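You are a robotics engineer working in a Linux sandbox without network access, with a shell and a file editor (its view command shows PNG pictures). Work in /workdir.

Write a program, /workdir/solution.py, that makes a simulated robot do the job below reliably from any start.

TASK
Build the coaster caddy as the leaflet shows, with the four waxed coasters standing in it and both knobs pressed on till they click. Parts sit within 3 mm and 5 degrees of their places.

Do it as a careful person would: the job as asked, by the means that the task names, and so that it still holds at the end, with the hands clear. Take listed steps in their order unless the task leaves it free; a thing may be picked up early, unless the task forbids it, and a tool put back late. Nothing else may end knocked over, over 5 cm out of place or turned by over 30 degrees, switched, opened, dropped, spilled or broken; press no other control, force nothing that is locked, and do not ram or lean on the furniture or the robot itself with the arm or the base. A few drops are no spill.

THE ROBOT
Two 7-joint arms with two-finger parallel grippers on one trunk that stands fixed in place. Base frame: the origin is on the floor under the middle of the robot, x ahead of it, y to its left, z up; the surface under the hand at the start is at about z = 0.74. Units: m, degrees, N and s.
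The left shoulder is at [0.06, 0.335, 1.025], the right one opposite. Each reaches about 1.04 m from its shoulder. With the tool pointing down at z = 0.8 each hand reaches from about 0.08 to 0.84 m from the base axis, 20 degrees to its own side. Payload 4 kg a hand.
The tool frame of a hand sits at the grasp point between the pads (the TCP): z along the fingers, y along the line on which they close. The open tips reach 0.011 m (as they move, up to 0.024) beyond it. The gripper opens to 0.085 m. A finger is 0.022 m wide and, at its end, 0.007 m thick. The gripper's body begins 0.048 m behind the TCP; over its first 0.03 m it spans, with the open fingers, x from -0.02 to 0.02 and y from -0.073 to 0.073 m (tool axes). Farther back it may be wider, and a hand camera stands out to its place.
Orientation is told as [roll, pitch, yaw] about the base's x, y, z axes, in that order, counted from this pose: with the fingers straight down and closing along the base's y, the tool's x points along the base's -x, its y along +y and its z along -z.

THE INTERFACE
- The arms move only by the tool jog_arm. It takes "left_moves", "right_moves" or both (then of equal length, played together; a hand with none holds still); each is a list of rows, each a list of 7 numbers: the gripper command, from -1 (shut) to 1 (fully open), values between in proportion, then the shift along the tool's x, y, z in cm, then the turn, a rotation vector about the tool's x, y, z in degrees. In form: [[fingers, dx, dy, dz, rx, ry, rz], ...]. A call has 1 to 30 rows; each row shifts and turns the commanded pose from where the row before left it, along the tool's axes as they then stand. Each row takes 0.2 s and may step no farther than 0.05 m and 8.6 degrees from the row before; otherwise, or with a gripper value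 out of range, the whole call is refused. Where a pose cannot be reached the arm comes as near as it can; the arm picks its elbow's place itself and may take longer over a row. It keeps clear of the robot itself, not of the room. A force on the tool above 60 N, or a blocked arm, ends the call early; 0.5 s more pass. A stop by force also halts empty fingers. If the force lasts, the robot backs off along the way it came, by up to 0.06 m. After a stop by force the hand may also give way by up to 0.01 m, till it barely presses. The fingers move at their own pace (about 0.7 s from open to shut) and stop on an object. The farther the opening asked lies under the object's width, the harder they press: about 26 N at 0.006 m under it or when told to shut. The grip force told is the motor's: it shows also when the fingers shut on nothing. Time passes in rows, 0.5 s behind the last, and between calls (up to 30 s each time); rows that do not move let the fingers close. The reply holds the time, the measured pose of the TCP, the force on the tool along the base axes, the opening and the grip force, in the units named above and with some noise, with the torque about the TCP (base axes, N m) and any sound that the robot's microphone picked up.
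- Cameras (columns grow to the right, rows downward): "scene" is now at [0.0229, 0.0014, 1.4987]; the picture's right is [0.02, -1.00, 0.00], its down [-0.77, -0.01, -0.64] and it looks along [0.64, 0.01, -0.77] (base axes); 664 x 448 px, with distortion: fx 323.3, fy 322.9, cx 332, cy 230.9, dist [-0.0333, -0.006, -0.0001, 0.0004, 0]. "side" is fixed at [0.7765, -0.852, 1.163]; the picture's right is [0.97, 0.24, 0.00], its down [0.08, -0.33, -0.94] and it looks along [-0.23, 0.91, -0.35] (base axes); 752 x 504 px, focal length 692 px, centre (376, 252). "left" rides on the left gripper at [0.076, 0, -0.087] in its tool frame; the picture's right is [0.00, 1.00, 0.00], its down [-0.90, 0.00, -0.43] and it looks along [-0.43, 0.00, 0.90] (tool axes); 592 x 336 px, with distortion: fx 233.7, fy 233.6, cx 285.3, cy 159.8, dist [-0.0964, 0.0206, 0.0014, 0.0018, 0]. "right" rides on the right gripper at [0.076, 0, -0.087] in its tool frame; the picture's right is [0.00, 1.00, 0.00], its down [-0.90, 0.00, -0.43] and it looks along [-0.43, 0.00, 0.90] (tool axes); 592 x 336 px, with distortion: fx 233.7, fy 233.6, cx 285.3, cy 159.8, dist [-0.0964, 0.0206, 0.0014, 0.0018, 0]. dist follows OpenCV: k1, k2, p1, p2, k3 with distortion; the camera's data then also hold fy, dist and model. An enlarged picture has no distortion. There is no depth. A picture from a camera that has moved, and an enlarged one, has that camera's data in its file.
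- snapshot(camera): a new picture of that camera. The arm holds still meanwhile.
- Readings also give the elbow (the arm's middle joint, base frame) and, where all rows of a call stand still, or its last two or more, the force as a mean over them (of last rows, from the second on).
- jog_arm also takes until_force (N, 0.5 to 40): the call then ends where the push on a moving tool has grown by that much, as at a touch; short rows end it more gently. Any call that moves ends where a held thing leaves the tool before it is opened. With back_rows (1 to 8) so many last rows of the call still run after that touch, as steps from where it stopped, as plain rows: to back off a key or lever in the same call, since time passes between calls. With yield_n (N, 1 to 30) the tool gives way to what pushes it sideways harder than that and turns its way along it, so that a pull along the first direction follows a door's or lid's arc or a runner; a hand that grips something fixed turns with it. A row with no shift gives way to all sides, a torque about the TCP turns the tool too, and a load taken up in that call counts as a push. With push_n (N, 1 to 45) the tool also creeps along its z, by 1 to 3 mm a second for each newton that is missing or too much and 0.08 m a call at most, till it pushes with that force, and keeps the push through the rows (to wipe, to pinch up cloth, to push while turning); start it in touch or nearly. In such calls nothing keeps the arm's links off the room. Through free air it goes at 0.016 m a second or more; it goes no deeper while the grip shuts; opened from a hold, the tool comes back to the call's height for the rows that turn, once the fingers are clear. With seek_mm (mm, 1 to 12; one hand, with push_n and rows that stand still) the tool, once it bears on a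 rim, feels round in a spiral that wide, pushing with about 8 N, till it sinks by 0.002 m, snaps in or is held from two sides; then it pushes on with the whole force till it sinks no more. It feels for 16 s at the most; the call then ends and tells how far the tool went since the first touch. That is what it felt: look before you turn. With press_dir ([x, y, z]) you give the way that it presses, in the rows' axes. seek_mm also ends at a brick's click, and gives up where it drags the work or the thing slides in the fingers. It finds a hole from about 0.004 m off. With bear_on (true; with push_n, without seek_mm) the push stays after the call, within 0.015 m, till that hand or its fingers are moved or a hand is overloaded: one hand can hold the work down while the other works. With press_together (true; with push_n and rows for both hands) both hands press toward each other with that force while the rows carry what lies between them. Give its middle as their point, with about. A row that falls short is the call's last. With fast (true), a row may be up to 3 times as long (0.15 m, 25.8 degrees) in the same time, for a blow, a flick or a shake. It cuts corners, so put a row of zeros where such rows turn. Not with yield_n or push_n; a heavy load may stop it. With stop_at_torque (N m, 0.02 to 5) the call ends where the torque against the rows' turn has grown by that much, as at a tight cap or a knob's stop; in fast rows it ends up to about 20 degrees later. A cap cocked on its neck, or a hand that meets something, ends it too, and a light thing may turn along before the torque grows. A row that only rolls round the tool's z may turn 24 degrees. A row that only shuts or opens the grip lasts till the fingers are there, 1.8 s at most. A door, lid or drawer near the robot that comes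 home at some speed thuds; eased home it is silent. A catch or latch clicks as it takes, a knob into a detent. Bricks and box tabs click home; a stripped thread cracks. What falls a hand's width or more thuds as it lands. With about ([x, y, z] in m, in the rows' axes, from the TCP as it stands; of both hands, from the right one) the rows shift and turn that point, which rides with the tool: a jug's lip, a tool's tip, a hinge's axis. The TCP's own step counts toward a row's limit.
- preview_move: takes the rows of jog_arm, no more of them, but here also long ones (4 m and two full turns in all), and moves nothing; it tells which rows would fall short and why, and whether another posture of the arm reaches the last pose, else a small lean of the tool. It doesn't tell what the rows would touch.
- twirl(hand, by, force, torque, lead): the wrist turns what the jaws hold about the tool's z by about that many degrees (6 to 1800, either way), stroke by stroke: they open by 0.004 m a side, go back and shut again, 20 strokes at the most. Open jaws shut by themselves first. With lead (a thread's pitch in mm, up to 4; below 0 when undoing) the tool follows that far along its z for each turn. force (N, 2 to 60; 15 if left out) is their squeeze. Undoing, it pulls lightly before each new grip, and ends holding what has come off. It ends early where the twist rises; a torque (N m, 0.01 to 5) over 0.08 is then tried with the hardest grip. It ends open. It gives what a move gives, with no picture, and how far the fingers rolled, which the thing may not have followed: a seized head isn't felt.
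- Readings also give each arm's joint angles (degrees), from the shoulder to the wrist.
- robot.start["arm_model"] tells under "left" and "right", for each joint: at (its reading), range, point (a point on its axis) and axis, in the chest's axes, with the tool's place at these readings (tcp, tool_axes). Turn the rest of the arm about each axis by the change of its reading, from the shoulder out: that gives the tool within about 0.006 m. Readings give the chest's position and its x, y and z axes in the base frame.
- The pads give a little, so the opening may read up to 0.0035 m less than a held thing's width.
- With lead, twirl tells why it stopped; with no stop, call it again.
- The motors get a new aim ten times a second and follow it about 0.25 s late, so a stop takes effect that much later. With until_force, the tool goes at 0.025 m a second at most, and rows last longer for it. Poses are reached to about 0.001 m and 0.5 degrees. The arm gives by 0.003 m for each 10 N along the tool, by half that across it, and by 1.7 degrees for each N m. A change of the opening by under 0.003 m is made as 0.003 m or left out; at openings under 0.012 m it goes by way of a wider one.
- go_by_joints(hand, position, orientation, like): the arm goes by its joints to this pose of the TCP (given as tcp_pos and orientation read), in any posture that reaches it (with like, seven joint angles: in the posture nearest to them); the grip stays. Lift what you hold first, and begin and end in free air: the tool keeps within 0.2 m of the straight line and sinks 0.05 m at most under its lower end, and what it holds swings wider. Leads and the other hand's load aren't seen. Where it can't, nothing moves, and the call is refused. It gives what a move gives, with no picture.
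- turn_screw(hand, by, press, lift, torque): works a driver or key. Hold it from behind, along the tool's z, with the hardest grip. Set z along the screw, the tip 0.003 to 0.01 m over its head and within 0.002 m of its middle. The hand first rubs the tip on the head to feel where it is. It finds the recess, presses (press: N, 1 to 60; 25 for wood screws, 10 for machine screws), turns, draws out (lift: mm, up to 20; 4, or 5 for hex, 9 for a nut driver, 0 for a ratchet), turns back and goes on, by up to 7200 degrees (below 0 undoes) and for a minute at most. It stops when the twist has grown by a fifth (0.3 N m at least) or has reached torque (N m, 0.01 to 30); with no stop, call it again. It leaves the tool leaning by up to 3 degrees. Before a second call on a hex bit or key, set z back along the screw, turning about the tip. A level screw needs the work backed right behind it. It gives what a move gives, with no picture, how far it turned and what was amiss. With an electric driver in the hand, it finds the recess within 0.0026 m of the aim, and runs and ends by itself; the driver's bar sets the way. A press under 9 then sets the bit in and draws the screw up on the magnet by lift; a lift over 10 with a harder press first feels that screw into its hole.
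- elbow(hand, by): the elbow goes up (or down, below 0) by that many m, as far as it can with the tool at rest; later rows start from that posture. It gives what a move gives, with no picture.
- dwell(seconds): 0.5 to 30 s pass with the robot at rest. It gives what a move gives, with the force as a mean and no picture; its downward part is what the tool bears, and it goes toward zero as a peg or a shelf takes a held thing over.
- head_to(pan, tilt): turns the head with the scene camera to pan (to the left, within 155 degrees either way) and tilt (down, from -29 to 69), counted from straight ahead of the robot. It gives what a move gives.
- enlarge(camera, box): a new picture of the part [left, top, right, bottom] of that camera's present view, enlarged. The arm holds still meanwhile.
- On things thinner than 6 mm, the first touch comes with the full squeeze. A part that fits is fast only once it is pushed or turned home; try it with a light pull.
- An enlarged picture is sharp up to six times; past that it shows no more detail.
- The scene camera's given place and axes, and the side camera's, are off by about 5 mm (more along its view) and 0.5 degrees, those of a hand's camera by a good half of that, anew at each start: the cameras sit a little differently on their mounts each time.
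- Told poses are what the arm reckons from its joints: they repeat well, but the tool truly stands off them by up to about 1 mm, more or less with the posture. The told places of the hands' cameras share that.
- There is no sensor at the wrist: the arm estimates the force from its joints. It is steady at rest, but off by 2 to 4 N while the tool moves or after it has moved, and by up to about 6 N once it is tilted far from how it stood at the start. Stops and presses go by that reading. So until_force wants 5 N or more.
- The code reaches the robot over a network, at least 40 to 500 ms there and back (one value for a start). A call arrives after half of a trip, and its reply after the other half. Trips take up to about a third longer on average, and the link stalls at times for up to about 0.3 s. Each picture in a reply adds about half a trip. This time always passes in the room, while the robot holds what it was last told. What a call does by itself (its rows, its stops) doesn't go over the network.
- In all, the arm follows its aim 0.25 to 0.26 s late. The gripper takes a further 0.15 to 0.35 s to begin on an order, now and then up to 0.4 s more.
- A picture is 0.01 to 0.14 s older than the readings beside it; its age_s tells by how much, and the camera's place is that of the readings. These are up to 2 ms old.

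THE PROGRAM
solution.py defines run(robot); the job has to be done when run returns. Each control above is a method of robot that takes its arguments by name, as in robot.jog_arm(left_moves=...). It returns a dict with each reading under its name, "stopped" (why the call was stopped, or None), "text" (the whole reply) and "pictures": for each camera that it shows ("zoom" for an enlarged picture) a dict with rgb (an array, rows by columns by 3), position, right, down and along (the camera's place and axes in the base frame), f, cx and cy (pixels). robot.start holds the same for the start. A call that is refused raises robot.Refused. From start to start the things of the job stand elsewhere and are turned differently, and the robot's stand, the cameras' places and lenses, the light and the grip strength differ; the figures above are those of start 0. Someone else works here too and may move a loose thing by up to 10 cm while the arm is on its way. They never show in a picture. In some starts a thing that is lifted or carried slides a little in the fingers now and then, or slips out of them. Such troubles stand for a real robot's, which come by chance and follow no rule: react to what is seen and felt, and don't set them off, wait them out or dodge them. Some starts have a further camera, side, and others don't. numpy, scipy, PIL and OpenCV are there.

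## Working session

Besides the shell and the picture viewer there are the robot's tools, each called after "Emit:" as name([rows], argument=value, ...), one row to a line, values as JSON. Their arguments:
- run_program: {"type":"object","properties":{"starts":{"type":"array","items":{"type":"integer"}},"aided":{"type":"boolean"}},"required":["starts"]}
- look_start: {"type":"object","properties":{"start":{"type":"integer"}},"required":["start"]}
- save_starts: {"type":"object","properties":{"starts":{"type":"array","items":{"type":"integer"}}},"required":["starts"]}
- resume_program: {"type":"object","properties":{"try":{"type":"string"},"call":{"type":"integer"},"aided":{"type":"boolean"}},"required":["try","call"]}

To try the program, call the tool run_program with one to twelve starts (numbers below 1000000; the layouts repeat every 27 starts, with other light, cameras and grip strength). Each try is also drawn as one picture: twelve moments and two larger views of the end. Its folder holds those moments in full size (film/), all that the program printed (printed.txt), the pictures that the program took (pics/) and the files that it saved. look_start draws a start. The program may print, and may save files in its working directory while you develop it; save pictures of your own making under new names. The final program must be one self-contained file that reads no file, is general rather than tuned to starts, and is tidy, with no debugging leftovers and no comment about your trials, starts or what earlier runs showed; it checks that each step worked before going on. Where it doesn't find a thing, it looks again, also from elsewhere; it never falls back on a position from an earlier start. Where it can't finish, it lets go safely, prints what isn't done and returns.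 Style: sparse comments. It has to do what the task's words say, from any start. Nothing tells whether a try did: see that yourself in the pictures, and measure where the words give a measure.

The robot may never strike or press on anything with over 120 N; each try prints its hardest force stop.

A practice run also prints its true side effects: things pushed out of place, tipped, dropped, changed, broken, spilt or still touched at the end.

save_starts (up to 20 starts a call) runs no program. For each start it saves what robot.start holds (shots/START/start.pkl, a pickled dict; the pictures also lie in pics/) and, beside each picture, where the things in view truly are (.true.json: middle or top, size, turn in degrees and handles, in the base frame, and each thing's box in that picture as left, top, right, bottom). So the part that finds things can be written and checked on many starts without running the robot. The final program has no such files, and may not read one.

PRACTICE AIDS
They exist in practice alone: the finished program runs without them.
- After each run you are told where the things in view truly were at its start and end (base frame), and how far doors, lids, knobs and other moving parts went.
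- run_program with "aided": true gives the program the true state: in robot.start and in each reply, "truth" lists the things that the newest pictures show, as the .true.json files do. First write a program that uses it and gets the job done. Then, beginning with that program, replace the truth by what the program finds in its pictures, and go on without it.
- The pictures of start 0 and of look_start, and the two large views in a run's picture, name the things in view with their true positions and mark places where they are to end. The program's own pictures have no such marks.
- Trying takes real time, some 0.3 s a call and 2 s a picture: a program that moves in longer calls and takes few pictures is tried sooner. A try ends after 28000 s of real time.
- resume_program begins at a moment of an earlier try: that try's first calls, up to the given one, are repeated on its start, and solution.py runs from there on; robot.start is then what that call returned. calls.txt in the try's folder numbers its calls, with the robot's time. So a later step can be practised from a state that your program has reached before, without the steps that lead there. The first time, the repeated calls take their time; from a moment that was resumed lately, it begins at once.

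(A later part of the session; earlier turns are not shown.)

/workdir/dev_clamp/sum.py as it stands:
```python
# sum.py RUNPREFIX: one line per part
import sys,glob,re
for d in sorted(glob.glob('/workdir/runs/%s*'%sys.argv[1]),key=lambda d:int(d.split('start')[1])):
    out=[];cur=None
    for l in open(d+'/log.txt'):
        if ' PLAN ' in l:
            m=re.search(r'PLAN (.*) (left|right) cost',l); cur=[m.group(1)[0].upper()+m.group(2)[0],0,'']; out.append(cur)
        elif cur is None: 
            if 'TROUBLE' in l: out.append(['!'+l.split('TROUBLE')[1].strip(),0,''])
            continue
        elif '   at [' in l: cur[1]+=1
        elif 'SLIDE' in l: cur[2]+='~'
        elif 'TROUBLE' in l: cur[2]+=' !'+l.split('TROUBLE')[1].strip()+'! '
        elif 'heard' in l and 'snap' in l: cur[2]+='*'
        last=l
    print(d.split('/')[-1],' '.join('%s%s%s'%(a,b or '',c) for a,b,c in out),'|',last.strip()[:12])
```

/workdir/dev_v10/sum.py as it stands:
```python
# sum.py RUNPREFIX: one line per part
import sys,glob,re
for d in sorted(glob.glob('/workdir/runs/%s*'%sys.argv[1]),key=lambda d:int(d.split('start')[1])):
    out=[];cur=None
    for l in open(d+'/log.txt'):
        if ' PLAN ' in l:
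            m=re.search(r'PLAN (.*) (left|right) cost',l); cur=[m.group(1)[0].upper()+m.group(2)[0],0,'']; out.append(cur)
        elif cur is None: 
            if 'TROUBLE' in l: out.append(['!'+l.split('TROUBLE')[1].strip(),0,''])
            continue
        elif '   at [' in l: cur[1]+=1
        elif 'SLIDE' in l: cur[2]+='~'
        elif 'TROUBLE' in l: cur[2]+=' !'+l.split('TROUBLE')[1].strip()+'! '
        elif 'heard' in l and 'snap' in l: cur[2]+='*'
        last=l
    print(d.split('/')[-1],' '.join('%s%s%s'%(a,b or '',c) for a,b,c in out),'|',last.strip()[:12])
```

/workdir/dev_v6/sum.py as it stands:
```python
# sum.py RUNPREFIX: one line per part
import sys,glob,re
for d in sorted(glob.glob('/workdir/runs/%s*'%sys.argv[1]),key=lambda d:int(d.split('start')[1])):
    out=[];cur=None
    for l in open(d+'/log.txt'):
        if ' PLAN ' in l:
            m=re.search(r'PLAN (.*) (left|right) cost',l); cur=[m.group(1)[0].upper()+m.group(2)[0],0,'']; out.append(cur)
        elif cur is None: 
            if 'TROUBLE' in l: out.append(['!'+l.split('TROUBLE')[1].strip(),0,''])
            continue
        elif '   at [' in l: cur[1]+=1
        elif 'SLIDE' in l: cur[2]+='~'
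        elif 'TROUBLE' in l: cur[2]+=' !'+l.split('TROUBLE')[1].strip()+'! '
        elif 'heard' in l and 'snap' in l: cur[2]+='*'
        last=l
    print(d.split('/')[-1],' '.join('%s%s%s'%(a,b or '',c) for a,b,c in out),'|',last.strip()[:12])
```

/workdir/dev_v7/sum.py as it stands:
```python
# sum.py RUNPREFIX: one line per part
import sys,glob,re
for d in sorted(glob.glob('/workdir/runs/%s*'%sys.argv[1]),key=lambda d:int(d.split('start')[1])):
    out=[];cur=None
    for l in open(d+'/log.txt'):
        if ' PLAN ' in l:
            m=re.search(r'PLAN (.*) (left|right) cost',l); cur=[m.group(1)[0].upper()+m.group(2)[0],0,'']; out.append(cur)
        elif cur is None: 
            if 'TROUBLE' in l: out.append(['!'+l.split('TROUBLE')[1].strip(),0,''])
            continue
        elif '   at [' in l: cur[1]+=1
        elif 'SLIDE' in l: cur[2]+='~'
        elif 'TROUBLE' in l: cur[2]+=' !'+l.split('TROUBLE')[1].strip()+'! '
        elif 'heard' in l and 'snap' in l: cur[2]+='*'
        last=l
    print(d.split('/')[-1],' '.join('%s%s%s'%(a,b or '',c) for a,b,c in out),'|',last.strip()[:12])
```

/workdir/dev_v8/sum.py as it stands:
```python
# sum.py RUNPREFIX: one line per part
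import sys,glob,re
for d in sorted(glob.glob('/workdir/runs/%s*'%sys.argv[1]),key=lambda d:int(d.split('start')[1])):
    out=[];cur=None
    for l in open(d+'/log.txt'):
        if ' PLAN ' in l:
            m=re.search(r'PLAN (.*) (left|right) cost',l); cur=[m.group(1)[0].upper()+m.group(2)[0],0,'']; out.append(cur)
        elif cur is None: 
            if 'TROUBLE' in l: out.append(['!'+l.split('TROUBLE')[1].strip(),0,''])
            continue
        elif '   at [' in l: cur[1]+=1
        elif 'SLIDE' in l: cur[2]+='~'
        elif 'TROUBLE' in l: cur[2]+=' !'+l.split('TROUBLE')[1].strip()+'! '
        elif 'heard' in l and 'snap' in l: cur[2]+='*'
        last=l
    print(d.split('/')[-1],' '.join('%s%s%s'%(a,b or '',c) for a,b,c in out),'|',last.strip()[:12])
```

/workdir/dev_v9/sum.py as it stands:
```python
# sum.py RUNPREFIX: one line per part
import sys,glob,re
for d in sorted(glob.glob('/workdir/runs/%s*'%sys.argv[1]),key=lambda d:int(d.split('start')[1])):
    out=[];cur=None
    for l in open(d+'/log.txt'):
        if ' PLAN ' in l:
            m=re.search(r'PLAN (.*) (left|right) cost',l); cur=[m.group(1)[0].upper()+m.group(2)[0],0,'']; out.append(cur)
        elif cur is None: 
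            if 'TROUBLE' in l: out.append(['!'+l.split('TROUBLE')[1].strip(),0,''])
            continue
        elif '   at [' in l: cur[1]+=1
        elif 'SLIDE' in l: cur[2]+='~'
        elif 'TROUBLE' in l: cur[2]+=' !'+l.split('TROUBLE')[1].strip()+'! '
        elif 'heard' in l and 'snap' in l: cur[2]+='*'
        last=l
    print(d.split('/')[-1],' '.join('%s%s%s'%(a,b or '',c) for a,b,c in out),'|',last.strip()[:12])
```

Emit:
run_program(starts=[200,201,202,203,204,205,206,207,208,209,210,211])

```text
start 200: the program ran to its end; ended at 787 s after 366 calls; force stops 0; side effects: none; picture: runs/064_start200/film.png
truly, at the start (base frame, m): caddy base middle [0.532, 0.032, 0.75], turned -90.0 degrees; waxed coaster middle [0.535, 0.299, 0.792], turned 0.0 degrees; waxed coaster middle [0.535, 0.253, 0.792], turned 0.0 degrees; waxed coaster middle [0.535, 0.207, 0.792], turned 0.0 degrees; waxed coaster middle [0.535, 0.161, 0.792], turned 0.0 degrees; caddy end piece middle [0.535, -0.173, 0.83], turned -90.0 degrees; caddy rail middle [0.372, 0.139, 0.751], turned -92.0 degrees; caddy end piece middle [0.535, -0.237, 0.83], turned -90.0 degrees; caddy rail middle [0.422, 0.196, 0.751], turned -85.0 degrees; caddy handle bar middle [0.393, -0.072, 0.746], turned -61.0 degrees; caddy knob middle [0.51, -0.307, 0.751], turned 37.0 degrees; caddy knob middle [0.515, -0.107, 0.751], turned -90.0 degrees; coaster caddy leaflet middle [0.72, -0.014, 0.873], turned -89.0 degrees
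truly, at the end (base frame, m): caddy base middle [0.53, 0.032, 0.75], turned -91.0 degrees; waxed coaster middle [0.529, -0.007, 0.793], turned -1.0 degrees; waxed coaster middle [0.529, 0.02, 0.793], turned -1.0 degrees; waxed coaster middle [0.529, 0.045, 0.793], turned -1.0 degrees; waxed coaster middle [0.531, 0.071, 0.793], turned -1.0 degrees; caddy end piece middle [0.531, 0.098, 0.831], turned -91.0 degrees; caddy rail middle [0.474, 0.033, 0.787], turned -91.0 degrees; caddy end piece middle [0.529, -0.034, 0.831], turned -91.0 degrees; caddy rail middle [0.585, 0.032, 0.787], turned -91.0 degrees; caddy handle bar middle [0.529, 0.032, 0.898], turned -91.0 degrees; caddy knob middle [0.531, 0.098, 0.915], turned 67.0 degrees; caddy knob middle [0.529, -0.034, 0.915], turned -91.0 degrees

start 201: the program ran to its end; ended at 694 s after 312 calls; force stops 0; side effects: none; picture: runs/064_start201/film.png
truly, at the start (base frame, m): caddy base middle [0.426, -0.102, 0.75], turned -88.0 degrees; waxed coaster middle [0.435, 0.199, 0.792], turned 0.0 degrees; waxed coaster middle [0.435, 0.153, 0.792], turned 0.0 degrees; waxed coaster middle [0.435, 0.107, 0.792], turned 0.0 degrees; waxed coaster middle [0.435, 0.061, 0.792], turned 0.0 degrees; caddy end piece middle [0.435, -0.273, 0.83], turned -90.0 degrees; caddy rail middle [0.271, 0.106, 0.751], turned -85.0 degrees; caddy end piece middle [0.435, -0.337, 0.83], turned -90.0 degrees; caddy rail middle [0.32, 0.068, 0.751], turned 85.0 degrees; caddy handle bar middle [0.27, -0.127, 0.746], turned -106.0 degrees; caddy knob middle [0.417, -0.403, 0.751], turned 158.0 degrees; caddy knob middle [0.275, -0.251, 0.751], turned 123.0 degrees; coaster caddy leaflet middle [0.637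, -0.111, 0.873], turned -92.0 degrees; red hose plug middle [0.395, -0.478, 0.747], turned -90.0 degrees; red hose plug middle [0.395, -0.532, 0.747], turned -90.0 degrees
truly, at the end (base frame, m): caddy base middle [0.428, -0.101, 0.75], turned -87.0 degrees; waxed coaster middle [0.426, -0.062, 0.793], turned 3.0 degrees; waxed coaster middle [0.427, -0.088, 0.793], turned 3.0 degrees; waxed coaster middle [0.429, -0.114, 0.793], turned 3.0 degrees; waxed coaster middle [0.43, -0.14, 0.793], turned 3.0 degrees; caddy end piece middle [0.424, -0.035, 0.831], turned -87.0 degrees; caddy rail middle [0.373, -0.104, 0.787], turned -87.0 degrees; caddy end piece middle [0.432, -0.167, 0.831], turned -87.0 degrees; caddy rail middle [0.483, -0.098, 0.787], turned 93.0 degrees; caddy handle bar middle [0.428, -0.101, 0.898], turned -86.0 degrees; caddy knob middle [0.432, -0.167, 0.915], turned -169.0 degrees; caddy knob middle [0.424, -0.036, 0.915], turned 155.0 degrees; green trainer hose middle [0.303, -0.655, 0.744]; red trainer hose middle [0.303, -0.543, 0.744]; green hose plug middle [0.395, -0.644, 0.747], turned -90.0 degrees

start 202: the program ran to its end; ended at 662 s after 302 calls; force stops 0; side effects: none; picture: runs/064_start202/film.png
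truly, at the start (base frame, m): caddy base middle [0.449, -0.134, 0.75], turned -100.0 degrees; waxed coaster middle [0.435, 0.199, 0.792], turned 0.0 degrees; waxed coaster middle [0.435, 0.153, 0.792], turned 0.0 degrees; waxed coaster middle [0.435, 0.107, 0.792], turned 0.0 degrees; waxed coaster middle [0.435, 0.061, 0.792], turned 0.0 degrees; caddy end piece middle [0.435, -0.273, 0.83], turned -90.0 degrees; caddy rail middle [0.271, 0.123, 0.751], turned -65.0 degrees; caddy end piece middle [0.435, -0.337, 0.83], turned -90.0 degrees; caddy rail middle [0.34, 0.06, 0.751], turned -89.0 degrees; caddy handle bar middle [0.29, -0.096, 0.746], turned -90.0 degrees; caddy knob middle [0.304, -0.23, 0.751], turned 146.0 degrees; caddy knob middle [0.234, -0.079, 0.751], turned -170.0 degrees; coaster caddy leaflet middle [0.646, -0.056, 0.873], turned -89.0 degrees; red hose plug middle [0.395, -0.478, 0.747], turned -90.0 degrees; red hose plug middle [0.395, -0.532, 0.747], turned -90.0 degrees
truly, at the end (base frame, m): caddy base middle [0.449, -0.133, 0.75], turned -100.0 degrees; waxed coaster middle [0.442, -0.172, 0.793], turned -9.0 degrees; waxed coaster middle [0.446, -0.146, 0.793], turned -10.0 degrees; waxed coaster middle [0.452, -0.121, 0.793], turned -10.0 degrees; waxed coaster middle [0.456, -0.095, 0.793], turned -10.0 degrees; caddy end piece middle [0.461, -0.069, 0.831], turned -100.0 degrees; caddy rail middle [0.395, -0.125, 0.787], turned -100.0 degrees; caddy end piece middle [0.438, -0.198, 0.831], turned -100.0 degrees; caddy rail middle [0.504, -0.143, 0.787], turned -100.0 degrees; caddy handle bar middle [0.449, -0.134, 0.898], turned -100.0 degrees; caddy knob middle [0.438, -0.198, 0.915], turned 136.0 degrees; caddy knob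 middle [0.461, -0.069, 0.915], turned -179.0 degrees; green trainer hose middle [0.303, -0.655, 0.744]; red trainer hose middle [0.303, -0.543, 0.744]; green hose plug middle [0.395, -0.644, 0.747], turned -90.0 degrees

start 203: the program ran to its end; ended at 703 s after 335 calls; force stops 0; side effects: none; picture: runs/064_start203/film.png
truly, at the start (base frame, m): caddy base middle [0.627, -0.101, 0.75], turned -100.0 degrees; waxed coaster middle [0.635, 0.199, 0.792], turned 0.0 degrees; waxed coaster middle [0.635, 0.153, 0.792], turned 0.0 degrees; waxed coaster middle [0.635, 0.107, 0.792], turned 0.0 degrees; waxed coaster middle [0.635, 0.061, 0.792], turned 0.0 degrees; caddy end piece middle [0.635, -0.273, 0.83], turned -90.0 degrees; caddy rail middle [0.456, 0.126, 0.751], turned -85.0 degrees; caddy end piece middle [0.635, -0.337, 0.83], turned -90.0 degrees; caddy rail middle [0.535, 0.096, 0.751], turned -93.0 degrees; caddy handle bar middle [0.494, -0.154, 0.746], turned 100.0 degrees; caddy knob middle [0.749, -0.363, 0.751], turned -60.0 degrees; caddy knob middle [0.531, -0.272, 0.751], turned -50.0 degrees; red hose plug middle [0.595, -0.478, 0.747], turned -90.0 degrees; red trainer hose middle [0.503, -0.543, 0.744]; red hose plug middle [0.595, -0.532, 0.747], turned -90.0 degrees; coaster caddy leaflet middle [0.844, -0.071, 0.873], turned -88.0 degrees
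truly, at the end (base frame, m): caddy base middle [0.621, -0.099, 0.75], turned -99.0 degrees; waxed coaster middle [0.615, -0.137, 0.793], turned -8.0 degrees; waxed coaster middle [0.62, -0.112, 0.793], turned -9.0 degrees; waxed coaster middle [0.623, -0.086, 0.793], turned -9.0 degrees; waxed coaster middle [0.628, -0.061, 0.793], turned -9.0 degrees; caddy end piece middle [0.632, -0.033, 0.831], turned -99.0 degrees; caddy rail middle [0.567, -0.09, 0.787], turned -99.0 degrees; caddy end piece middle [0.612, -0.164, 0.831], turned -99.0 degrees; caddy rail middle [0.676, -0.107, 0.787], turned -99.0 degrees; caddy handle bar middle [0.622, -0.098, 0.898], turned 81.0 degrees; caddy knob middle [0.632, -0.033, 0.915], turned -39.0 degrees; caddy knob middle [0.612, -0.163, 0.915], turned -28.0 degrees

start 204: the program ran to its end; ended at 843 s after 402 calls; force stops 0; side effects: none; picture: runs/064_start204/film.png
truly, at the start (base frame, m): caddy base middle [0.435, -0.215, 0.75], turned 6.0 degrees; waxed coaster middle [0.435, 0.099, 0.792], turned 0.0 degrees; waxed coaster middle [0.435, 0.053, 0.792], turned 0.0 degrees; waxed coaster middle [0.435, 0.007, 0.792], turned 0.0 degrees; waxed coaster middle [0.435, -0.039, 0.792], turned 0.0 degrees; caddy end piece middle [0.435, -0.373, 0.83], turned -90.0 degrees; caddy rail middle [0.259, 0.021, 0.751], turned -78.0 degrees; caddy end piece middle [0.435, -0.437, 0.83], turned -90.0 degrees; caddy rail middle [0.323, 0.039, 0.751], turned -104.0 degrees; caddy handle bar middle [0.294, -0.338, 0.746], turned -81.0 degrees; caddy knob middle [0.446, -0.49, 0.751], turned 148.0 degrees; caddy knob middle [0.251, -0.494, 0.751], turned 120.0 degrees; red hose plug middle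 [0.395, -0.578, 0.747], turned -90.0 degrees; red hose plug middle [0.395, -0.632, 0.747], turned -90.0 degrees; coaster caddy leaflet middle [0.643, -0.189, 0.873], turned -89.0 degrees; green hose plug middle [0.395, -0.69, 0.747], turned -90.0 degrees
truly, at the end (base frame, m): caddy base middle [0.434, -0.217, 0.75], turned 3.0 degrees; waxed coaster middle [0.395, -0.218, 0.793], turned -86.0 degrees; waxed coaster middle [0.42, -0.217, 0.793], turned -87.0 degrees; waxed coaster middle [0.446, -0.216, 0.793], turned -87.0 degrees; waxed coaster middle [0.473, -0.214, 0.793], turned -87.0 degrees; caddy end piece middle [0.499, -0.213, 0.831], turned 3.0 degrees; caddy rail middle [0.43, -0.162, 0.787], turned -177.0 degrees; caddy end piece middle [0.368, -0.221, 0.831], turned 3.0 degrees; caddy rail middle [0.437, -0.272, 0.787], turned -177.0 degrees; caddy handle bar middle [0.433, -0.217, 0.898], turned 3.0 degrees; caddy knob middle [0.498, -0.213, 0.915], turned 178.0 degrees; caddy knob middle [0.368, -0.221, 0.915], turned 153.0 degrees; green trainer hose middle [0.303, -0.755, 0.744]; red trainer hose middle [0.303, -0.643, 0.744]; green hose plug middle [0.395, -0.744, 0.747], turned -90.0 degrees; green hose plug middle [0.395, -0.69, 0.747], turned -90.0 degrees

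start 205: the program ran to its end; ended at 726 s after 393 calls; force stops 0; side effects: none; picture: runs/064_start205/film.png
truly, at the start (base frame, m): caddy base middle [0.447, -0.208, 0.75], turned -97.0 degrees; waxed coaster middle [0.485, 0.149, 0.792], turned 0.0 degrees; waxed coaster middle [0.485, 0.103, 0.792], turned 0.0 degrees; waxed coaster middle [0.485, 0.057, 0.792], turned 0.0 degrees; waxed coaster middle [0.485, 0.011, 0.792], turned 0.0 degrees; caddy end piece middle [0.485, -0.323, 0.83], turned -90.0 degrees; caddy rail middle [0.291, -0.089, 0.751], turned 96.0 degrees; caddy end piece middle [0.485, -0.387, 0.83], turned -90.0 degrees; caddy rail middle [0.376, 0.075, 0.751], turned -73.0 degrees; caddy handle bar middle [0.34, -0.15, 0.746], turned -90.0 degrees; caddy knob middle [0.299, -0.37, 0.751], turned 160.0 degrees; caddy knob middle [0.348, -0.355, 0.751], turned -164.0 degrees; red hose plug middle [0.445, -0.528, 0.747], turned -90.0 degrees; coaster caddy leaflet middle [0.679, -0.168, 0.873], turned -92.0 degrees; red hose plug middle [0.445, -0.582, 0.747], turned -90.0 degrees; red trainer hose middle [0.353, -0.593, 0.744]
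truly, at the end (base frame, m): caddy base middle [0.448, -0.21, 0.75], turned -96.0 degrees; waxed coaster middle [0.443, -0.249, 0.793], turned -7.0 degrees; waxed coaster middle [0.447, -0.224, 0.793], turned -6.0 degrees; waxed coaster middle [0.45, -0.197, 0.793], turned -7.0 degrees; waxed coaster middle [0.453, -0.172, 0.793], turned -6.0 degrees; caddy end piece middle [0.456, -0.145, 0.831], turned -96.0 degrees; caddy rail middle [0.394, -0.204, 0.787], turned 83.0 degrees; caddy end piece middle [0.441, -0.276, 0.831], turned -96.0 degrees; caddy rail middle [0.503, -0.217, 0.787], turned -97.0 degrees; caddy handle bar middle [0.448, -0.21, 0.898], turned -97.0 degrees; caddy knob middle [0.456, -0.145, 0.915], turned 125.0 degrees; caddy knob middle [0.441, -0.276, 0.915], turned -141.0 degrees; green trainer hose middle [0.353, -0.705, 0.744]; red trainer hose middle [0.353, -0.593, 0.744]

start 206: the program ran to its end; ended at 720 s after 322 calls; force stops 0; side effects: none; picture: runs/064_start206/film.png
truly, at the start (base frame, m): caddy base middle [0.595, 0.102, 0.75], turned -48.0 degrees; waxed coaster middle [0.379, 0.307, 0.792], turned 45.0 degrees; waxed coaster middle [0.412, 0.274, 0.792], turned 45.0 degrees; waxed coaster middle [0.444, 0.242, 0.792], turned 45.0 degrees; waxed coaster middle [0.477, 0.209, 0.792], turned 45.0 degrees; caddy end piece middle [0.713, -0.027, 0.83], turned -45.0 degrees; caddy rail middle [0.351, 0.1, 0.751], turned 128.0 degrees; caddy end piece middle [0.758, -0.072, 0.83], turned -45.0 degrees; caddy rail middle [0.553, -0.043, 0.751], turned -56.0 degrees; caddy handle bar middle [0.702, -0.169, 0.746], turned 142.0 degrees; caddy knob middle [0.693, -0.231, 0.751], turned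 40.0 degrees; coaster caddy leaflet middle [0.74, 0.24, 0.873], turned -46.0 degrees; red hose plug middle [0.829, -0.2, 0.747], turned -45.0 degrees; red trainer hose middle [0.81, -0.312, 0.744]; red hose plug middle [0.868, -0.238, 0.747], turned -45.0 degrees
truly, at the end (base frame, m): caddy base middle [0.593, 0.098, 0.75], turned -49.0 degrees; waxed coaster middle [0.619, 0.069, 0.793], turned 42.0 degrees; waxed coaster middle [0.601, 0.088, 0.793], turned 41.0 degrees; waxed coaster middle [0.584, 0.108, 0.793], turned 41.0 degrees; waxed coaster middle [0.567, 0.127, 0.793], turned 41.0 degrees; caddy end piece middle [0.549, 0.147, 0.831], turned -49.0 degrees; caddy rail middle [0.551, 0.061, 0.787], turned 131.0 degrees; caddy end piece middle [0.636, 0.049, 0.831], turned -49.0 degrees; caddy rail middle [0.634, 0.135, 0.787], turned -49.0 degrees; caddy handle bar middle [0.592, 0.098, 0.898], turned 131.0 degrees; caddy knob middle [0.636, 0.049, 0.915], turned 82.0 degrees; caddy knob middle [0.549, 0.147, 0.915], turned -138.0 degrees

start 207: the program ran to its end; ended at 601 s after 306 calls; force stops 0; side effects: none; picture: runs/064_start207/film.png
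truly, at the start (base frame, m): caddy base middle [0.453, -0.138, 0.75], turned -95.0 degrees; waxed coaster middle [0.435, 0.199, 0.792], turned 0.0 degrees; waxed coaster middle [0.435, 0.153, 0.792], turned 0.0 degrees; waxed coaster middle [0.435, 0.107, 0.792], turned 0.0 degrees; waxed coaster middle [0.435, 0.061, 0.792], turned 0.0 degrees; caddy end piece middle [0.435, -0.273, 0.83], turned -90.0 degrees; caddy rail middle [0.26, 0.117, 0.751], turned -96.0 degrees; caddy end piece middle [0.435, -0.337, 0.83], turned -90.0 degrees; caddy rail middle [0.326, 0.063, 0.751], turned -106.0 degrees; caddy handle bar middle [0.299, -0.123, 0.746], turned 97.0 degrees; caddy knob middle [0.305, -0.301, 0.751], turned 71.0 degrees; caddy knob middle [0.556, -0.332, 0.751], turned 2.0 degrees; coaster caddy leaflet middle [0.65, -0.045, 0.873], turned -90.0 degrees; red hose plug middle [0.395, -0.478, 0.747], turned -90.0 degrees; red hose plug middle [0.395, -0.532, 0.747], turned -90.0 degrees
truly, at the end (base frame, m): caddy base middle [0.455, -0.14, 0.75], turned -96.0 degrees; waxed coaster middle [0.451, -0.179, 0.793], turned -5.0 degrees; waxed coaster middle [0.453, -0.153, 0.793], turned -5.0 degrees; waxed coaster middle [0.457, -0.127, 0.793], turned -6.0 degrees; waxed coaster middle [0.459, -0.101, 0.793], turned -6.0 degrees; caddy end piece middle [0.461, -0.074, 0.831], turned -96.0 degrees; caddy rail middle [0.4, -0.135, 0.787], turned -96.0 degrees; caddy end piece middle [0.448, -0.206, 0.831], turned -96.0 degrees; caddy rail middle [0.51, -0.146, 0.787], turned -96.0 degrees; caddy handle bar middle [0.454, -0.14, 0.898], turned 84.0 degrees; caddy knob middle [0.461, -0.074, 0.915], turned 95.0 degrees; caddy knob middle [0.448, -0.206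, 0.915], turned 27.0 degrees; green trainer hose middle [0.303, -0.655, 0.744]; red trainer hose middle [0.303, -0.543, 0.744]; green hose plug middle [0.395, -0.644, 0.747], turned -90.0 degrees

start 208: the program ran to its end; ended at 714 s after 322 calls; force stops 0; side effects: none; picture: runs/064_start208/film.png
truly, at the start (base frame, m): caddy base middle [0.65, 0.012, 0.75], turned -145.0 degrees; waxed coaster middle [0.45, 0.236, 0.792], turned 45.0 degrees; waxed coaster middle [0.482, 0.204, 0.792], turned 45.0 degrees; waxed coaster middle [0.515, 0.171, 0.792], turned 45.0 degrees; waxed coaster middle [0.547, 0.139, 0.792], turned 45.0 degrees; caddy end piece middle [0.783, -0.098, 0.83], turned -45.0 degrees; caddy rail middle [0.394, 0.052, 0.751], turned -59.0 degrees; caddy end piece middle [0.829, -0.143, 0.83], turned -45.0 degrees; caddy rail middle [0.443, 0.114, 0.751], turned -30.0 degrees; caddy handle bar middle [0.586, -0.137, 0.746], turned -27.0 degrees; caddy knob middle [0.843, -0.255, 0.751], turned 95.0 degrees; caddy knob middle [0.711, -0.214, 0.751], turned -78.0 degrees; coaster caddy leaflet middle [0.815, 0.163, 0.873], turned -45.0 degrees
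truly, at the end (base frame, m): caddy base middle [0.648, 0.017, 0.75], turned -146.0 degrees; waxed coaster middle [0.615, -0.004, 0.793], turned 125.0 degrees; waxed coaster middle [0.637, 0.01, 0.793], turned 124.0 degrees; waxed coaster middle [0.658, 0.025, 0.793], turned 125.0 degrees; waxed coaster middle [0.68, 0.04, 0.793], turned 124.0 degrees; caddy end piece middle [0.594, -0.02, 0.831], turned 35.0 degrees; caddy rail middle [0.617, 0.063, 0.787], turned 35.0 degrees; caddy end piece middle [0.702, 0.055, 0.831], turned 34.0 degrees; caddy rail middle [0.679, -0.028, 0.787], turned 34.0 degrees; caddy handle bar middle [0.648, 0.017, 0.898], turned 35.0 degrees; caddy knob middle [0.702, 0.055, 0.915], turned 97.0 degrees; caddy knob middle [0.594, -0.02, 0.915], turned -73.0 degrees

start 209: the program ran to its end; ended at 691 s after 352 calls; force stops 0; side effects: none; picture: runs/064_start209/film.png
truly, at the start (base frame, m): caddy base middle [0.485, -0.09, 0.75], turned -90.0 degrees; waxed coaster middle [0.485, 0.199, 0.792], turned 0.0 degrees; waxed coaster middle [0.485, 0.153, 0.792], turned 0.0 degrees; waxed coaster middle [0.485, 0.107, 0.792], turned 0.0 degrees; waxed coaster middle [0.485, 0.061, 0.792], turned 0.0 degrees; caddy end piece middle [0.485, -0.273, 0.83], turned -90.0 degrees; caddy rail middle [0.294, 0.037, 0.751], turned 82.0 degrees; caddy end piece middle [0.485, -0.337, 0.83], turned -90.0 degrees; caddy rail middle [0.369, 0.15, 0.751], turned -76.0 degrees; caddy handle bar middle [0.359, -0.058, 0.746], turned -92.0 degrees; caddy knob middle [0.316, -0.302, 0.751], turned -167.0 degrees; caddy knob middle [0.547, -0.383, 0.751], turned 147.0 degrees; coaster caddy leaflet middle [0.682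, -0.041, 0.873], turned -87.0 degrees
truly, at the end (base frame, m): caddy base middle [0.485, -0.09, 0.75], turned -89.0 degrees; waxed coaster middle [0.485, -0.129, 0.793], turned 1.0 degrees; waxed coaster middle [0.486, -0.102, 0.793], turned 1.0 degrees; waxed coaster middle [0.486, -0.077, 0.793], turned 1.0 degrees; waxed coaster middle [0.485, -0.051, 0.793], turned 1.0 degrees; caddy end piece middle [0.485, -0.024, 0.831], turned -90.0 degrees; caddy rail middle [0.43, -0.09, 0.787], turned 91.0 degrees; caddy end piece middle [0.486, -0.156, 0.831], turned -90.0 degrees; caddy rail middle [0.541, -0.089, 0.787], turned -89.0 degrees; caddy handle bar middle [0.486, -0.09, 0.898], turned -89.0 degrees; caddy knob middle [0.485, -0.024, 0.915], turned 164.0 degrees; caddy knob middle [0.486, -0.156, 0.915], turned 178.0 degrees; green trainer hose middle [0.353, -0.655, 0.744]

start 210: the program ran to its end; ended at 652 s after 345 calls; force stops 0; side effects: none; picture: runs/064_start210/film.png
truly, at the start (base frame, m): caddy base middle [0.377, -0.197, 0.75], turned -124.0 degrees; waxed coaster middle [0.435, 0.099, 0.792], turned 0.0 degrees; waxed coaster middle [0.435, 0.053, 0.792], turned 0.0 degrees; waxed coaster middle [0.435, 0.007, 0.792], turned 0.0 degrees; waxed coaster middle [0.435, -0.039, 0.792], turned 0.0 degrees; caddy end piece middle [0.435, -0.373, 0.83], turned -90.0 degrees; caddy rail middle [0.229, -0.021, 0.751], turned -93.0 degrees; caddy end piece middle [0.435, -0.437, 0.83], turned -90.0 degrees; caddy rail middle [0.312, 0.02, 0.751], turned -105.0 degrees; caddy handle bar middle [0.328, -0.504, 0.746], turned 171.0 degrees; caddy knob middle [0.55, -0.495, 0.751], turned 132.0 degrees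; caddy knob middle [0.332, -0.355, 0.751], turned 126.0 degrees; red hose plug middle [0.395, -0.578, 0.747], turned -90.0 degrees; coaster caddy leaflet middle [0.637, -0.181, 0.873], turned -94.0 degrees; red hose plug middle [0.395, -0.632, 0.747], turned -90.0 degrees; red trainer hose middle [0.303, -0.643, 0.744]
truly, at the end (base frame, m): caddy base middle [0.38, -0.2, 0.75], turned -124.0 degrees; waxed coaster middle [0.359, -0.233, 0.793], turned -34.0 degrees; waxed coaster middle [0.373, -0.211, 0.793], turned -34.0 degrees; waxed coaster middle [0.388, -0.19, 0.793], turned -34.0 degrees; waxed coaster middle [0.401, -0.168, 0.793], turned -34.0 degrees; caddy end piece middle [0.417, -0.145, 0.831], turned -124.0 degrees; caddy rail middle [0.335, -0.17, 0.787], turned -124.0 degrees; caddy end piece middle [0.344, -0.255, 0.831], turned -124.0 degrees; caddy rail middle [0.427, -0.231, 0.787], turned -124.0 degrees; caddy handle bar middle [0.38, -0.2, 0.898], turned -124.0 degrees; caddy knob middle [0.344, -0.255, 0.915], turned 158.0 degrees; caddy knob middle [0.417, -0.145, 0.915], turned 93.0 degrees; green trainer hose middle [0.303, -0.755, 0.744]; red trainer hose middle [0.303, -0.643, 0.744]; green hose plug middle [0.395, -0.744, 0.747], turned -90.0 degrees; green hose plug middle [0.395, -0.69, 0.747], turned -90.0 degrees

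start 211: the program ran to its end; ended at 878 s after 369 calls; force stops 0; side effects: none; picture: runs/064_start211/film.png
truly, at the start (base frame, m): caddy base middle [0.68, -0.001, 0.75], turned 137.0 degrees; waxed coaster middle [0.45, 0.236, 0.792], turned 45.0 degrees; waxed coaster middle [0.482, 0.204, 0.792], turned 45.0 degrees; waxed coaster middle [0.515, 0.171, 0.792], turned 45.0 degrees; waxed coaster middle [0.547, 0.139, 0.792], turned 45.0 degrees; caddy end piece middle [0.783, -0.098, 0.83], turned -45.0 degrees; caddy rail middle [0.424, 0.017, 0.751], turned -49.0 degrees; caddy end piece middle [0.829, -0.143, 0.83], turned -45.0 degrees; caddy rail middle [0.406, 0.107, 0.751], turned -48.0 degrees; caddy handle bar middle [0.582, -0.139, 0.746], turned 134.0 degrees; caddy knob middle [0.585, -0.057, 0.751], turned -6.0 degrees; caddy knob middle [0.681, -0.21, 0.751], turned 37.0 degrees; coaster caddy leaflet middle [0.825, 0.14, 0.873], turned -49.0 degrees
truly, at the end (base frame, m): caddy base middle [0.679, -0.005, 0.75], turned 138.0 degrees; waxed coaster middle [0.707, -0.03, 0.793], turned 48.0 degrees; waxed coaster middle [0.688, -0.013, 0.793], turned 48.0 degrees; waxed coaster middle [0.669, 0.004, 0.793], turned 48.0 degrees; waxed coaster middle [0.65, 0.022, 0.793], turned 48.0 degrees; caddy end piece middle [0.629, 0.039, 0.831], turned -41.0 degrees; caddy rail middle [0.642, -0.046, 0.787], turned -42.0 degrees; caddy end piece middle [0.728, -0.049, 0.831], turned -42.0 degrees; caddy rail middle [0.715, 0.037, 0.787], turned 138.0 degrees; caddy handle bar middle [0.678, -0.005, 0.898], turned 139.0 degrees; caddy knob middle [0.728, -0.049, 0.915], turned -18.0 degrees; caddy knob middle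 [0.629, 0.039, 0.915], turned 115.0 degrees
```

```bash
cd /workdir; python3 dev/sum.py 064 | cut -c1-700
```

```text
064_start200 Er2 Er2 Rr2 Rr2 Cr6 Cr4 Cr5 Cl4 Hr !the right hand was stopped: stopped in row 15 (right hand): the force on the tool changed by as much as was asked; the commanded pose now lies on the row's line, as far along as the tool got!  Hr2 Kr4* Kr2* | 690 end
064_start201 Er2 Er2 Rr2 Rr2 Cr4 Cr4 Cr4 Cr4 Hr2 Kr5* Kl4* | 651 end
064_start202 Er2 Er2 Rr2 Rr2 Cr4 Cr5 Cr4 Cr5 Hr2 Kr2* Kr2* | 684 end
064_start203 Er2 Er2 Rr2 Rr2 Cr4 Cr~ !the coaster slid in the fingers!  Cr4 Cr6 Cl4 Hl2 Kr2* Kr2* | 669 end
064_start204 Er2 Er2 Rr2 Rr2 Cr4 Cr !the coaster slipped out!  Cr6 Cr~ !the coaster slid in the fingers!  Cr~ !the coaster slid in the fingers!  Cr5 Cr5 Hl2 Kr4* Kr2* | 740 end
064_start205 Er2 Er2 Rr2 Rr3 Cr4 Cr4 Cr4 Cr !the coaster slipped out!  Cl !the coaster slipped out!  Cr4 Hr2 Kr9* Kr3* | 676 end
064_start206 Er2 Er2 Rr2 Rl2 Cl4 Cl4 Cl4 Cl4 Hl2 Kr2* Kr2* | 624 end
064_start207 Er2 Er2 Rr2 Rr2 Cr5 Cr4 Cr4 Cr4 Hr2 Kr2* Kl2* | 583 end
064_start208 Er2 El2 Rl2 Rr2 Cl5 Cl4 Cl4 Cl4 Hl2 Kr2* Kr2* | 622 end
064_start209 Er2 Er2 Rr2 Rr2 Cr4 Cr !the coaster slipped out!  Cl4 Cl5 Cl4 Hl2 Kr2* Kr2* | 671 end
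064_start210 Er2 Er !the end piece slipped out!  Er2 Rr2 Rr2 Cr4 Cr4 Cr4 Cr4 Hr2 Kr2* Kr2* | 659 end
064_start211 Er2 Er2 Rr2 Rl2 Cl4 Cr4 !the coaster doesn't sit right!  Cr5 Cr5 !the coaster doesn't sit right!  Hr2 Kr2* Kr2* | 760 end
```

View /workdir/runs/064_start204/film.png

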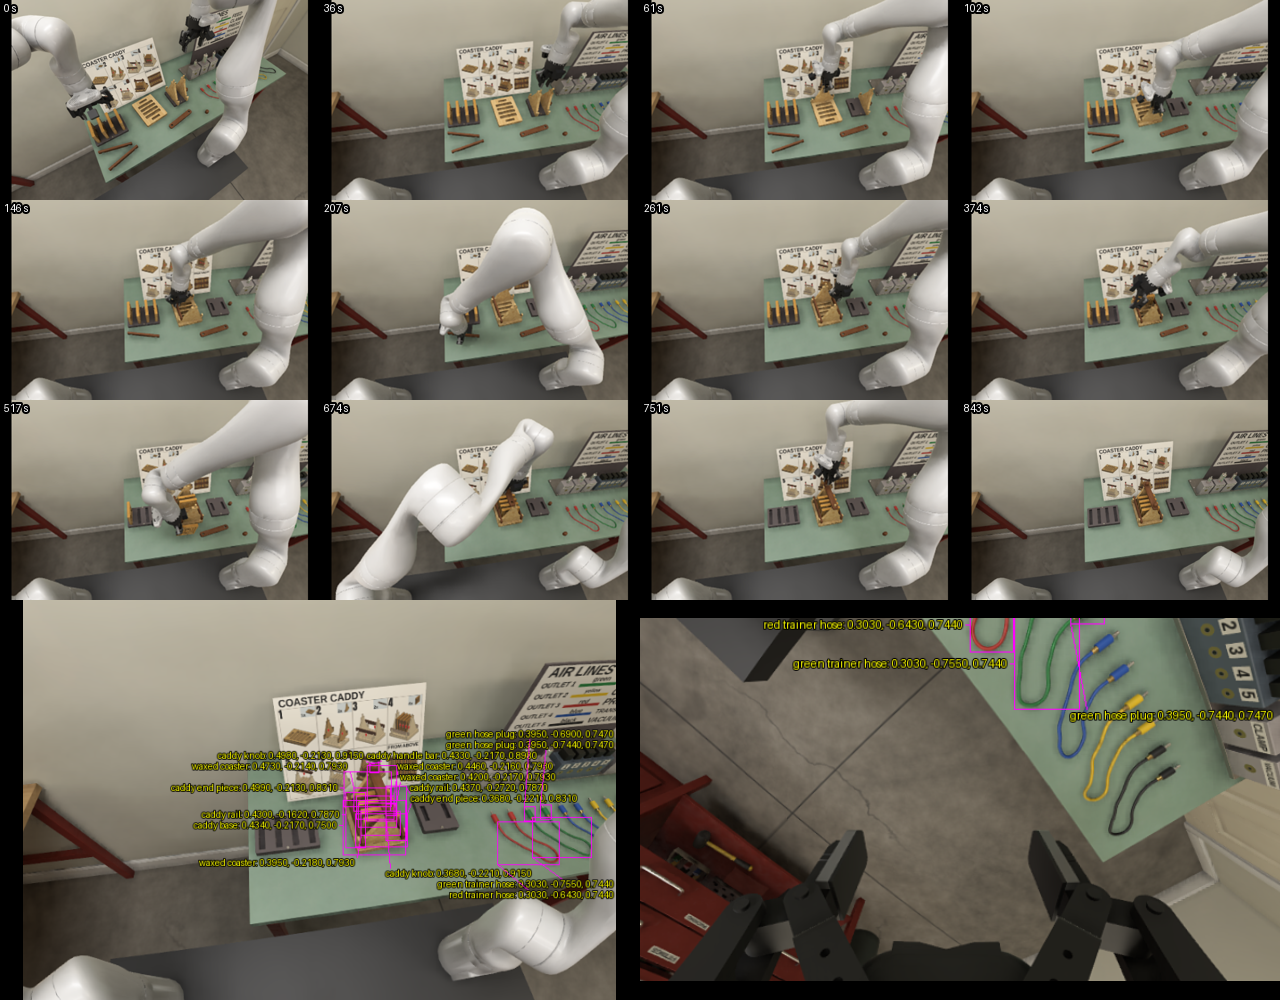

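```bash
cd /workdir; n=$(grep -n "TROUBLE the right hand" runs/064_start200/log.txt | head -1 | cut -d: -f1); sed -n "$((n-22)),$((n+16))p" runs/064_start200/log.txt | cut -c1-260
```

```text
 419   #231 t495 l 2  [0.4884, -0.0109, 0.9195] [2.0, -10.0, -1.5] F [1.0, 2.2, -0.9] w 0.05 J [ 31  36 -19  84  23  58 123]  
 420   #233 snapshot left
 420     fit check_base sup 0.84 m 0.61 n 818 chg [-0.33 -0.6  -0.68  0.21 -0.09  0.07] (530.0 32.9 759.3 | [ 0.2 -0.1  0.1])
 420     fit sits_right sup 0.93 m 0.72 n 96 chg [-0.3   0.21 -0.61  0.32 -0.15  0.02] (529.1 -5.9 745.4 | [ 0.3 -0.2 -1. ])
 420     fit sits_right sup 1.00 m 0.76 n 8 chg [-0.09 -0.   -0.11 -0.    0.05  0.  ] (529.0 -5.9 745.3 | [ 0.3 -0.1 -1. ])
 421   #234 preview every row is in reach
 422   #235 t499 l 2  [0.4887, -0.0111, 0.95] [1.9, -10.1, -1.5] F [0.6, -0.3, -1.9] w 0.05 J [ 31  34 -20  81  22  63 124]  
 425   #236 t505 l 26  [0.1286, 0.7494, 1.08] [0.0, -0.1, 130.1] F [1.0, -0.4, -1.1] w 0.0851 J [-52  17  40  83 -11  84 142]  
 427   #238 snapshot scene
 428   #239 enlarge scene
 429 STATE at call 239
 431   #240 preview every row is in reach
 431 PLAN handle bar Grip right cost 0.79 part (392.9 -72.0 740.0 | [  0.    0.  118.6]) grip (0.0 0.0 26.5 | [  0.   0. 180.]) rock 0 seat (0.0 0.0 132.0 | [0. 0. 0.]) 0
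 432   #241 preview every row is in reach
 432   #242 t510 r 1  [0.1305, -0.7493, 1.0805] [0.3, 0.0, -129.8] F [-0.8, -1.6, 1.9] w 0.0851 J [-44  19  52  83 -16  85 147]  
 435   #243 t516 r 24  [0.3919, -0.072, 0.8409] [-0.2, -0.1, -61.4] F [0.5, -0.5, -0.8] w 0.0847 J [ 40  31   3 108  -2  41  83]  
 437   #245 snapshot right
 437     fit check_base sup 0.96 m 0.73 n 489 chg [-0.53 -1.64 -0.33  0.09 -0.02 -0.15] (529.5 31.2 759.7 | [ 0.1 -0.  -0.1])
 437     fit check_part sup 0.96 m 0.86 n 114 chg [-0.17 -0.56 -0.63  0.09  0.03 -0.33] (392.8 -72.5 739.4 | [ 0.1  0.  -0.3])
 438     fit check_part sup 0.96 m 0.86 n 114 chg [-0.17 -0.56 -0.63  0.09  0.03 -0.33] (392.8 -72.5 739.4 | [ 0.1  0.  -0.3])
 439   #246 t521 r 4  [0.3915, -0.0722, 0.8395] [0.2, -0.4, -61.4] F [0.1, -1.8, -0.2] w 0.0422 J [ 40  30   3 109  -2  41  83]  
 441   #247 t525 r 15 {'until_force': 10} [0.393, -0.0716, 0.7737] [0.2, -0.3, -61.4] F [0.5, -2.1, 0.9] w 0.0422 J [ 39  38   2 111  -2  30  82] STOP stopped in row 15 (right hand): F
 441 TROUBLE the right hand was stopped: stopped in row 15 (right hand): the force on the tool changed by as much as was asked; the commanded pose now lies on the row's line, as far along as the tool got
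 443   #248 preview every row is in reach
 444   #249 preview every row is in reach
 445   #250 t528 r 6  [0.3915, -0.0726, 0.882] [0.2, -0.3, -61.4] F [0.8, -2.5, -1.6] w 0.0422 J [ 39  26   1 106   0  48  81]  
 448   #251 t534 r 24  [0.4566, -0.1274, 0.8938] [0.1, -29.8, 139.3] F [-0.6, -2.3, -0.5] w 0.0851 J [ 30  42  32  87 -40  84 -27]  
 451   #253 snapshot right
 452   #254 preview every row is in reach
 453   #255 preview every row is in reach
 453   #256 t538 r 1  [0.4564, -0.1271, 0.8936] [0.0, -29.8, 139.5] F [-0.6, -2.5, -0.4] w 0.0851 J [ 30  42  32  87 -40  84 -27]  
 456   #257 t544 r 27  [0.3649, -0.0481, 0.8809] [0.1, -14.9, -40.8] F [-0.3, -1.4, -1.8] w 0.0851 J [ 57  27   5 108  17  48  74]  
 458   #259 snapshot right
 458   #260 preview every row is in reach
 459   #261 preview every row is in reach
 459   #262 t547 r 1  [0.3649, -0.0482, 0.8811] [0.1, -14.9, -41.0] F [-0.3, -1.5, -1.7] w 0.0851 J [ 57  27   5 108  17  48  74]  
 461   #263 t551 r 13  [0.4165, -0.0444, 0.8815] [0.3, -15.0, -130.9] F [-0.3, -0.4, -0.5] w 0.0851 J [ 52  41  21  83 -10  73  19]  
 463   #265 snapshot right
 463   #266 preview every row is in reach
```

```bash
cd /workdir; for n in $(grep -n "TROUBLE the coaster doesn" runs/064_start211/log.txt | cut -d: -f1); do sed -n "$((n-9)),$((n+1))p" runs/064_start211/log.txt | cut -c1-240; echo; done; grep -h "fit sits_right" runs/064*/log.txt | awk '{print $7}' | sort -n | head -20 | tr '\n' ' '
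```

```text
 360   #176 t420 r 18 {'until_force': 7} [0.6431, -0.0281, 0.8485] [-2.0, 20.1, -132.6] F [0.2, 1.6, 2.4] w 0.0147 J [  3  52 -38  77  30  42   4] STOP stopped in row 18 (right hand): F
 360       at [ 0.88 -0.27] h 0.1
 363   #177 t423 r 2  [0.6427, -0.028, 0.8478] [-2.0, 20.1, -132.6] F [0.5, 1.8, 2.1] w 0.02 J [  3  52 -38  78  30  42   4]  
 365   #178 t426 r 9  [0.6439, -0.0297, 0.9178] [-2.0, 20.1, -132.6] F [-1.1, 0.5, 0.5] w 0.02 J [  2  48 -40  73  26  50   6]  
 366   #179 t428 r 2  [0.644, -0.0297, 0.918] [-2.0, 20.1, -132.6] F [-1.0, 0.4, 0.5] w 0.05 J [  2  48 -40  73  26  51   6]  
 368   #181 snapshot right
 368     fit check_base sup 0.88 m 0.66 n 716 chg [-0.32 -1.14 -0.41  0.21  0.26  0.12] (678.6 -3.4 759.6 | [0.2 0.3 0.1])
 368     fit sits_right sup 0.98 m 0.88 n 54 chg [-0.09 -0.03  3.52  0.3  -0.3  -0.06] (668.8 5.2 749.5 | [ 0.3 -0.3 48.2])
 368     fit sits_right sup 0.88 m 0.75 n 8 chg [-0.    0.    0.12  0.   -0.01 -0.  ] (668.8 5.2 749.6 | [ 0.3 -0.3 48.2])
 368 TROUBLE the coaster doesn't sit right
 368   #182 preview every row is in reach

 530   #259 t622 r 18 {'until_force': 7} [0.6807, -0.0652, 0.8491] [-2.2, 20.2, -132.5] F [1.2, 2.0, 2.7] w 0.0147 J [ -1  55 -40  72  29  46  11] STOP stopped in row 17 (right hand): F
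 530       at [0.78 0.72] h 0.3
 532   #260 t624 r 2  [0.6806, -0.0652, 0.849] [-2.2, 20.2, -132.5] F [0.8, 2.0, 2.4] w 0.02 J [ -1  55 -40  72  29  46  11]  
 533   #261 t627 r 9  [0.6825, -0.0668, 0.9195] [-2.2, 20.3, -132.5] F [-0.3, 1.0, 2.2] w 0.02 J [ -1  51 -42  66  26  54  13]  
 534   #262 t629 r 2  [0.6824, -0.0667, 0.919] [-2.2, 20.2, -132.5] F [-0.2, 1.0, 1.8] w 0.05 J [ -1  51 -42  66  26  54  13]  
 536   #264 snapshot right
 536     fit check_base sup 0.83 m 0.67 n 654 chg [-0.24 -0.6  -0.33  0.06  0.14 -0.16] (677.8 -5.6 759.7 | [ 0.1  0.1 -0.2])
 536     fit sits_right sup 0.93 m 0.77 n 60 chg [-0.21  0.1   3.15  0.04 -0.55  0.1 ] (706.6 -31.7 749.1 | [ 0.  -0.5 48.3])
 536     fit sits_right sup 0.75 m 0.67 n 8 chg [-0.01 -0.   -0.03  0.   -0.    0.  ] (706.6 -31.7 749.1 | [ 0.  -0.5 48.3])
 536 TROUBLE the coaster doesn't sit right
 537   #265 preview every row is in reach

0.56 0.57 0.58 0.61 0.61 0.62 0.63 0.63 0.64 0.64 0.64 0.65 0.65 0.65 0.65 0.65 0.65 0.65 0.66 0.66 
```

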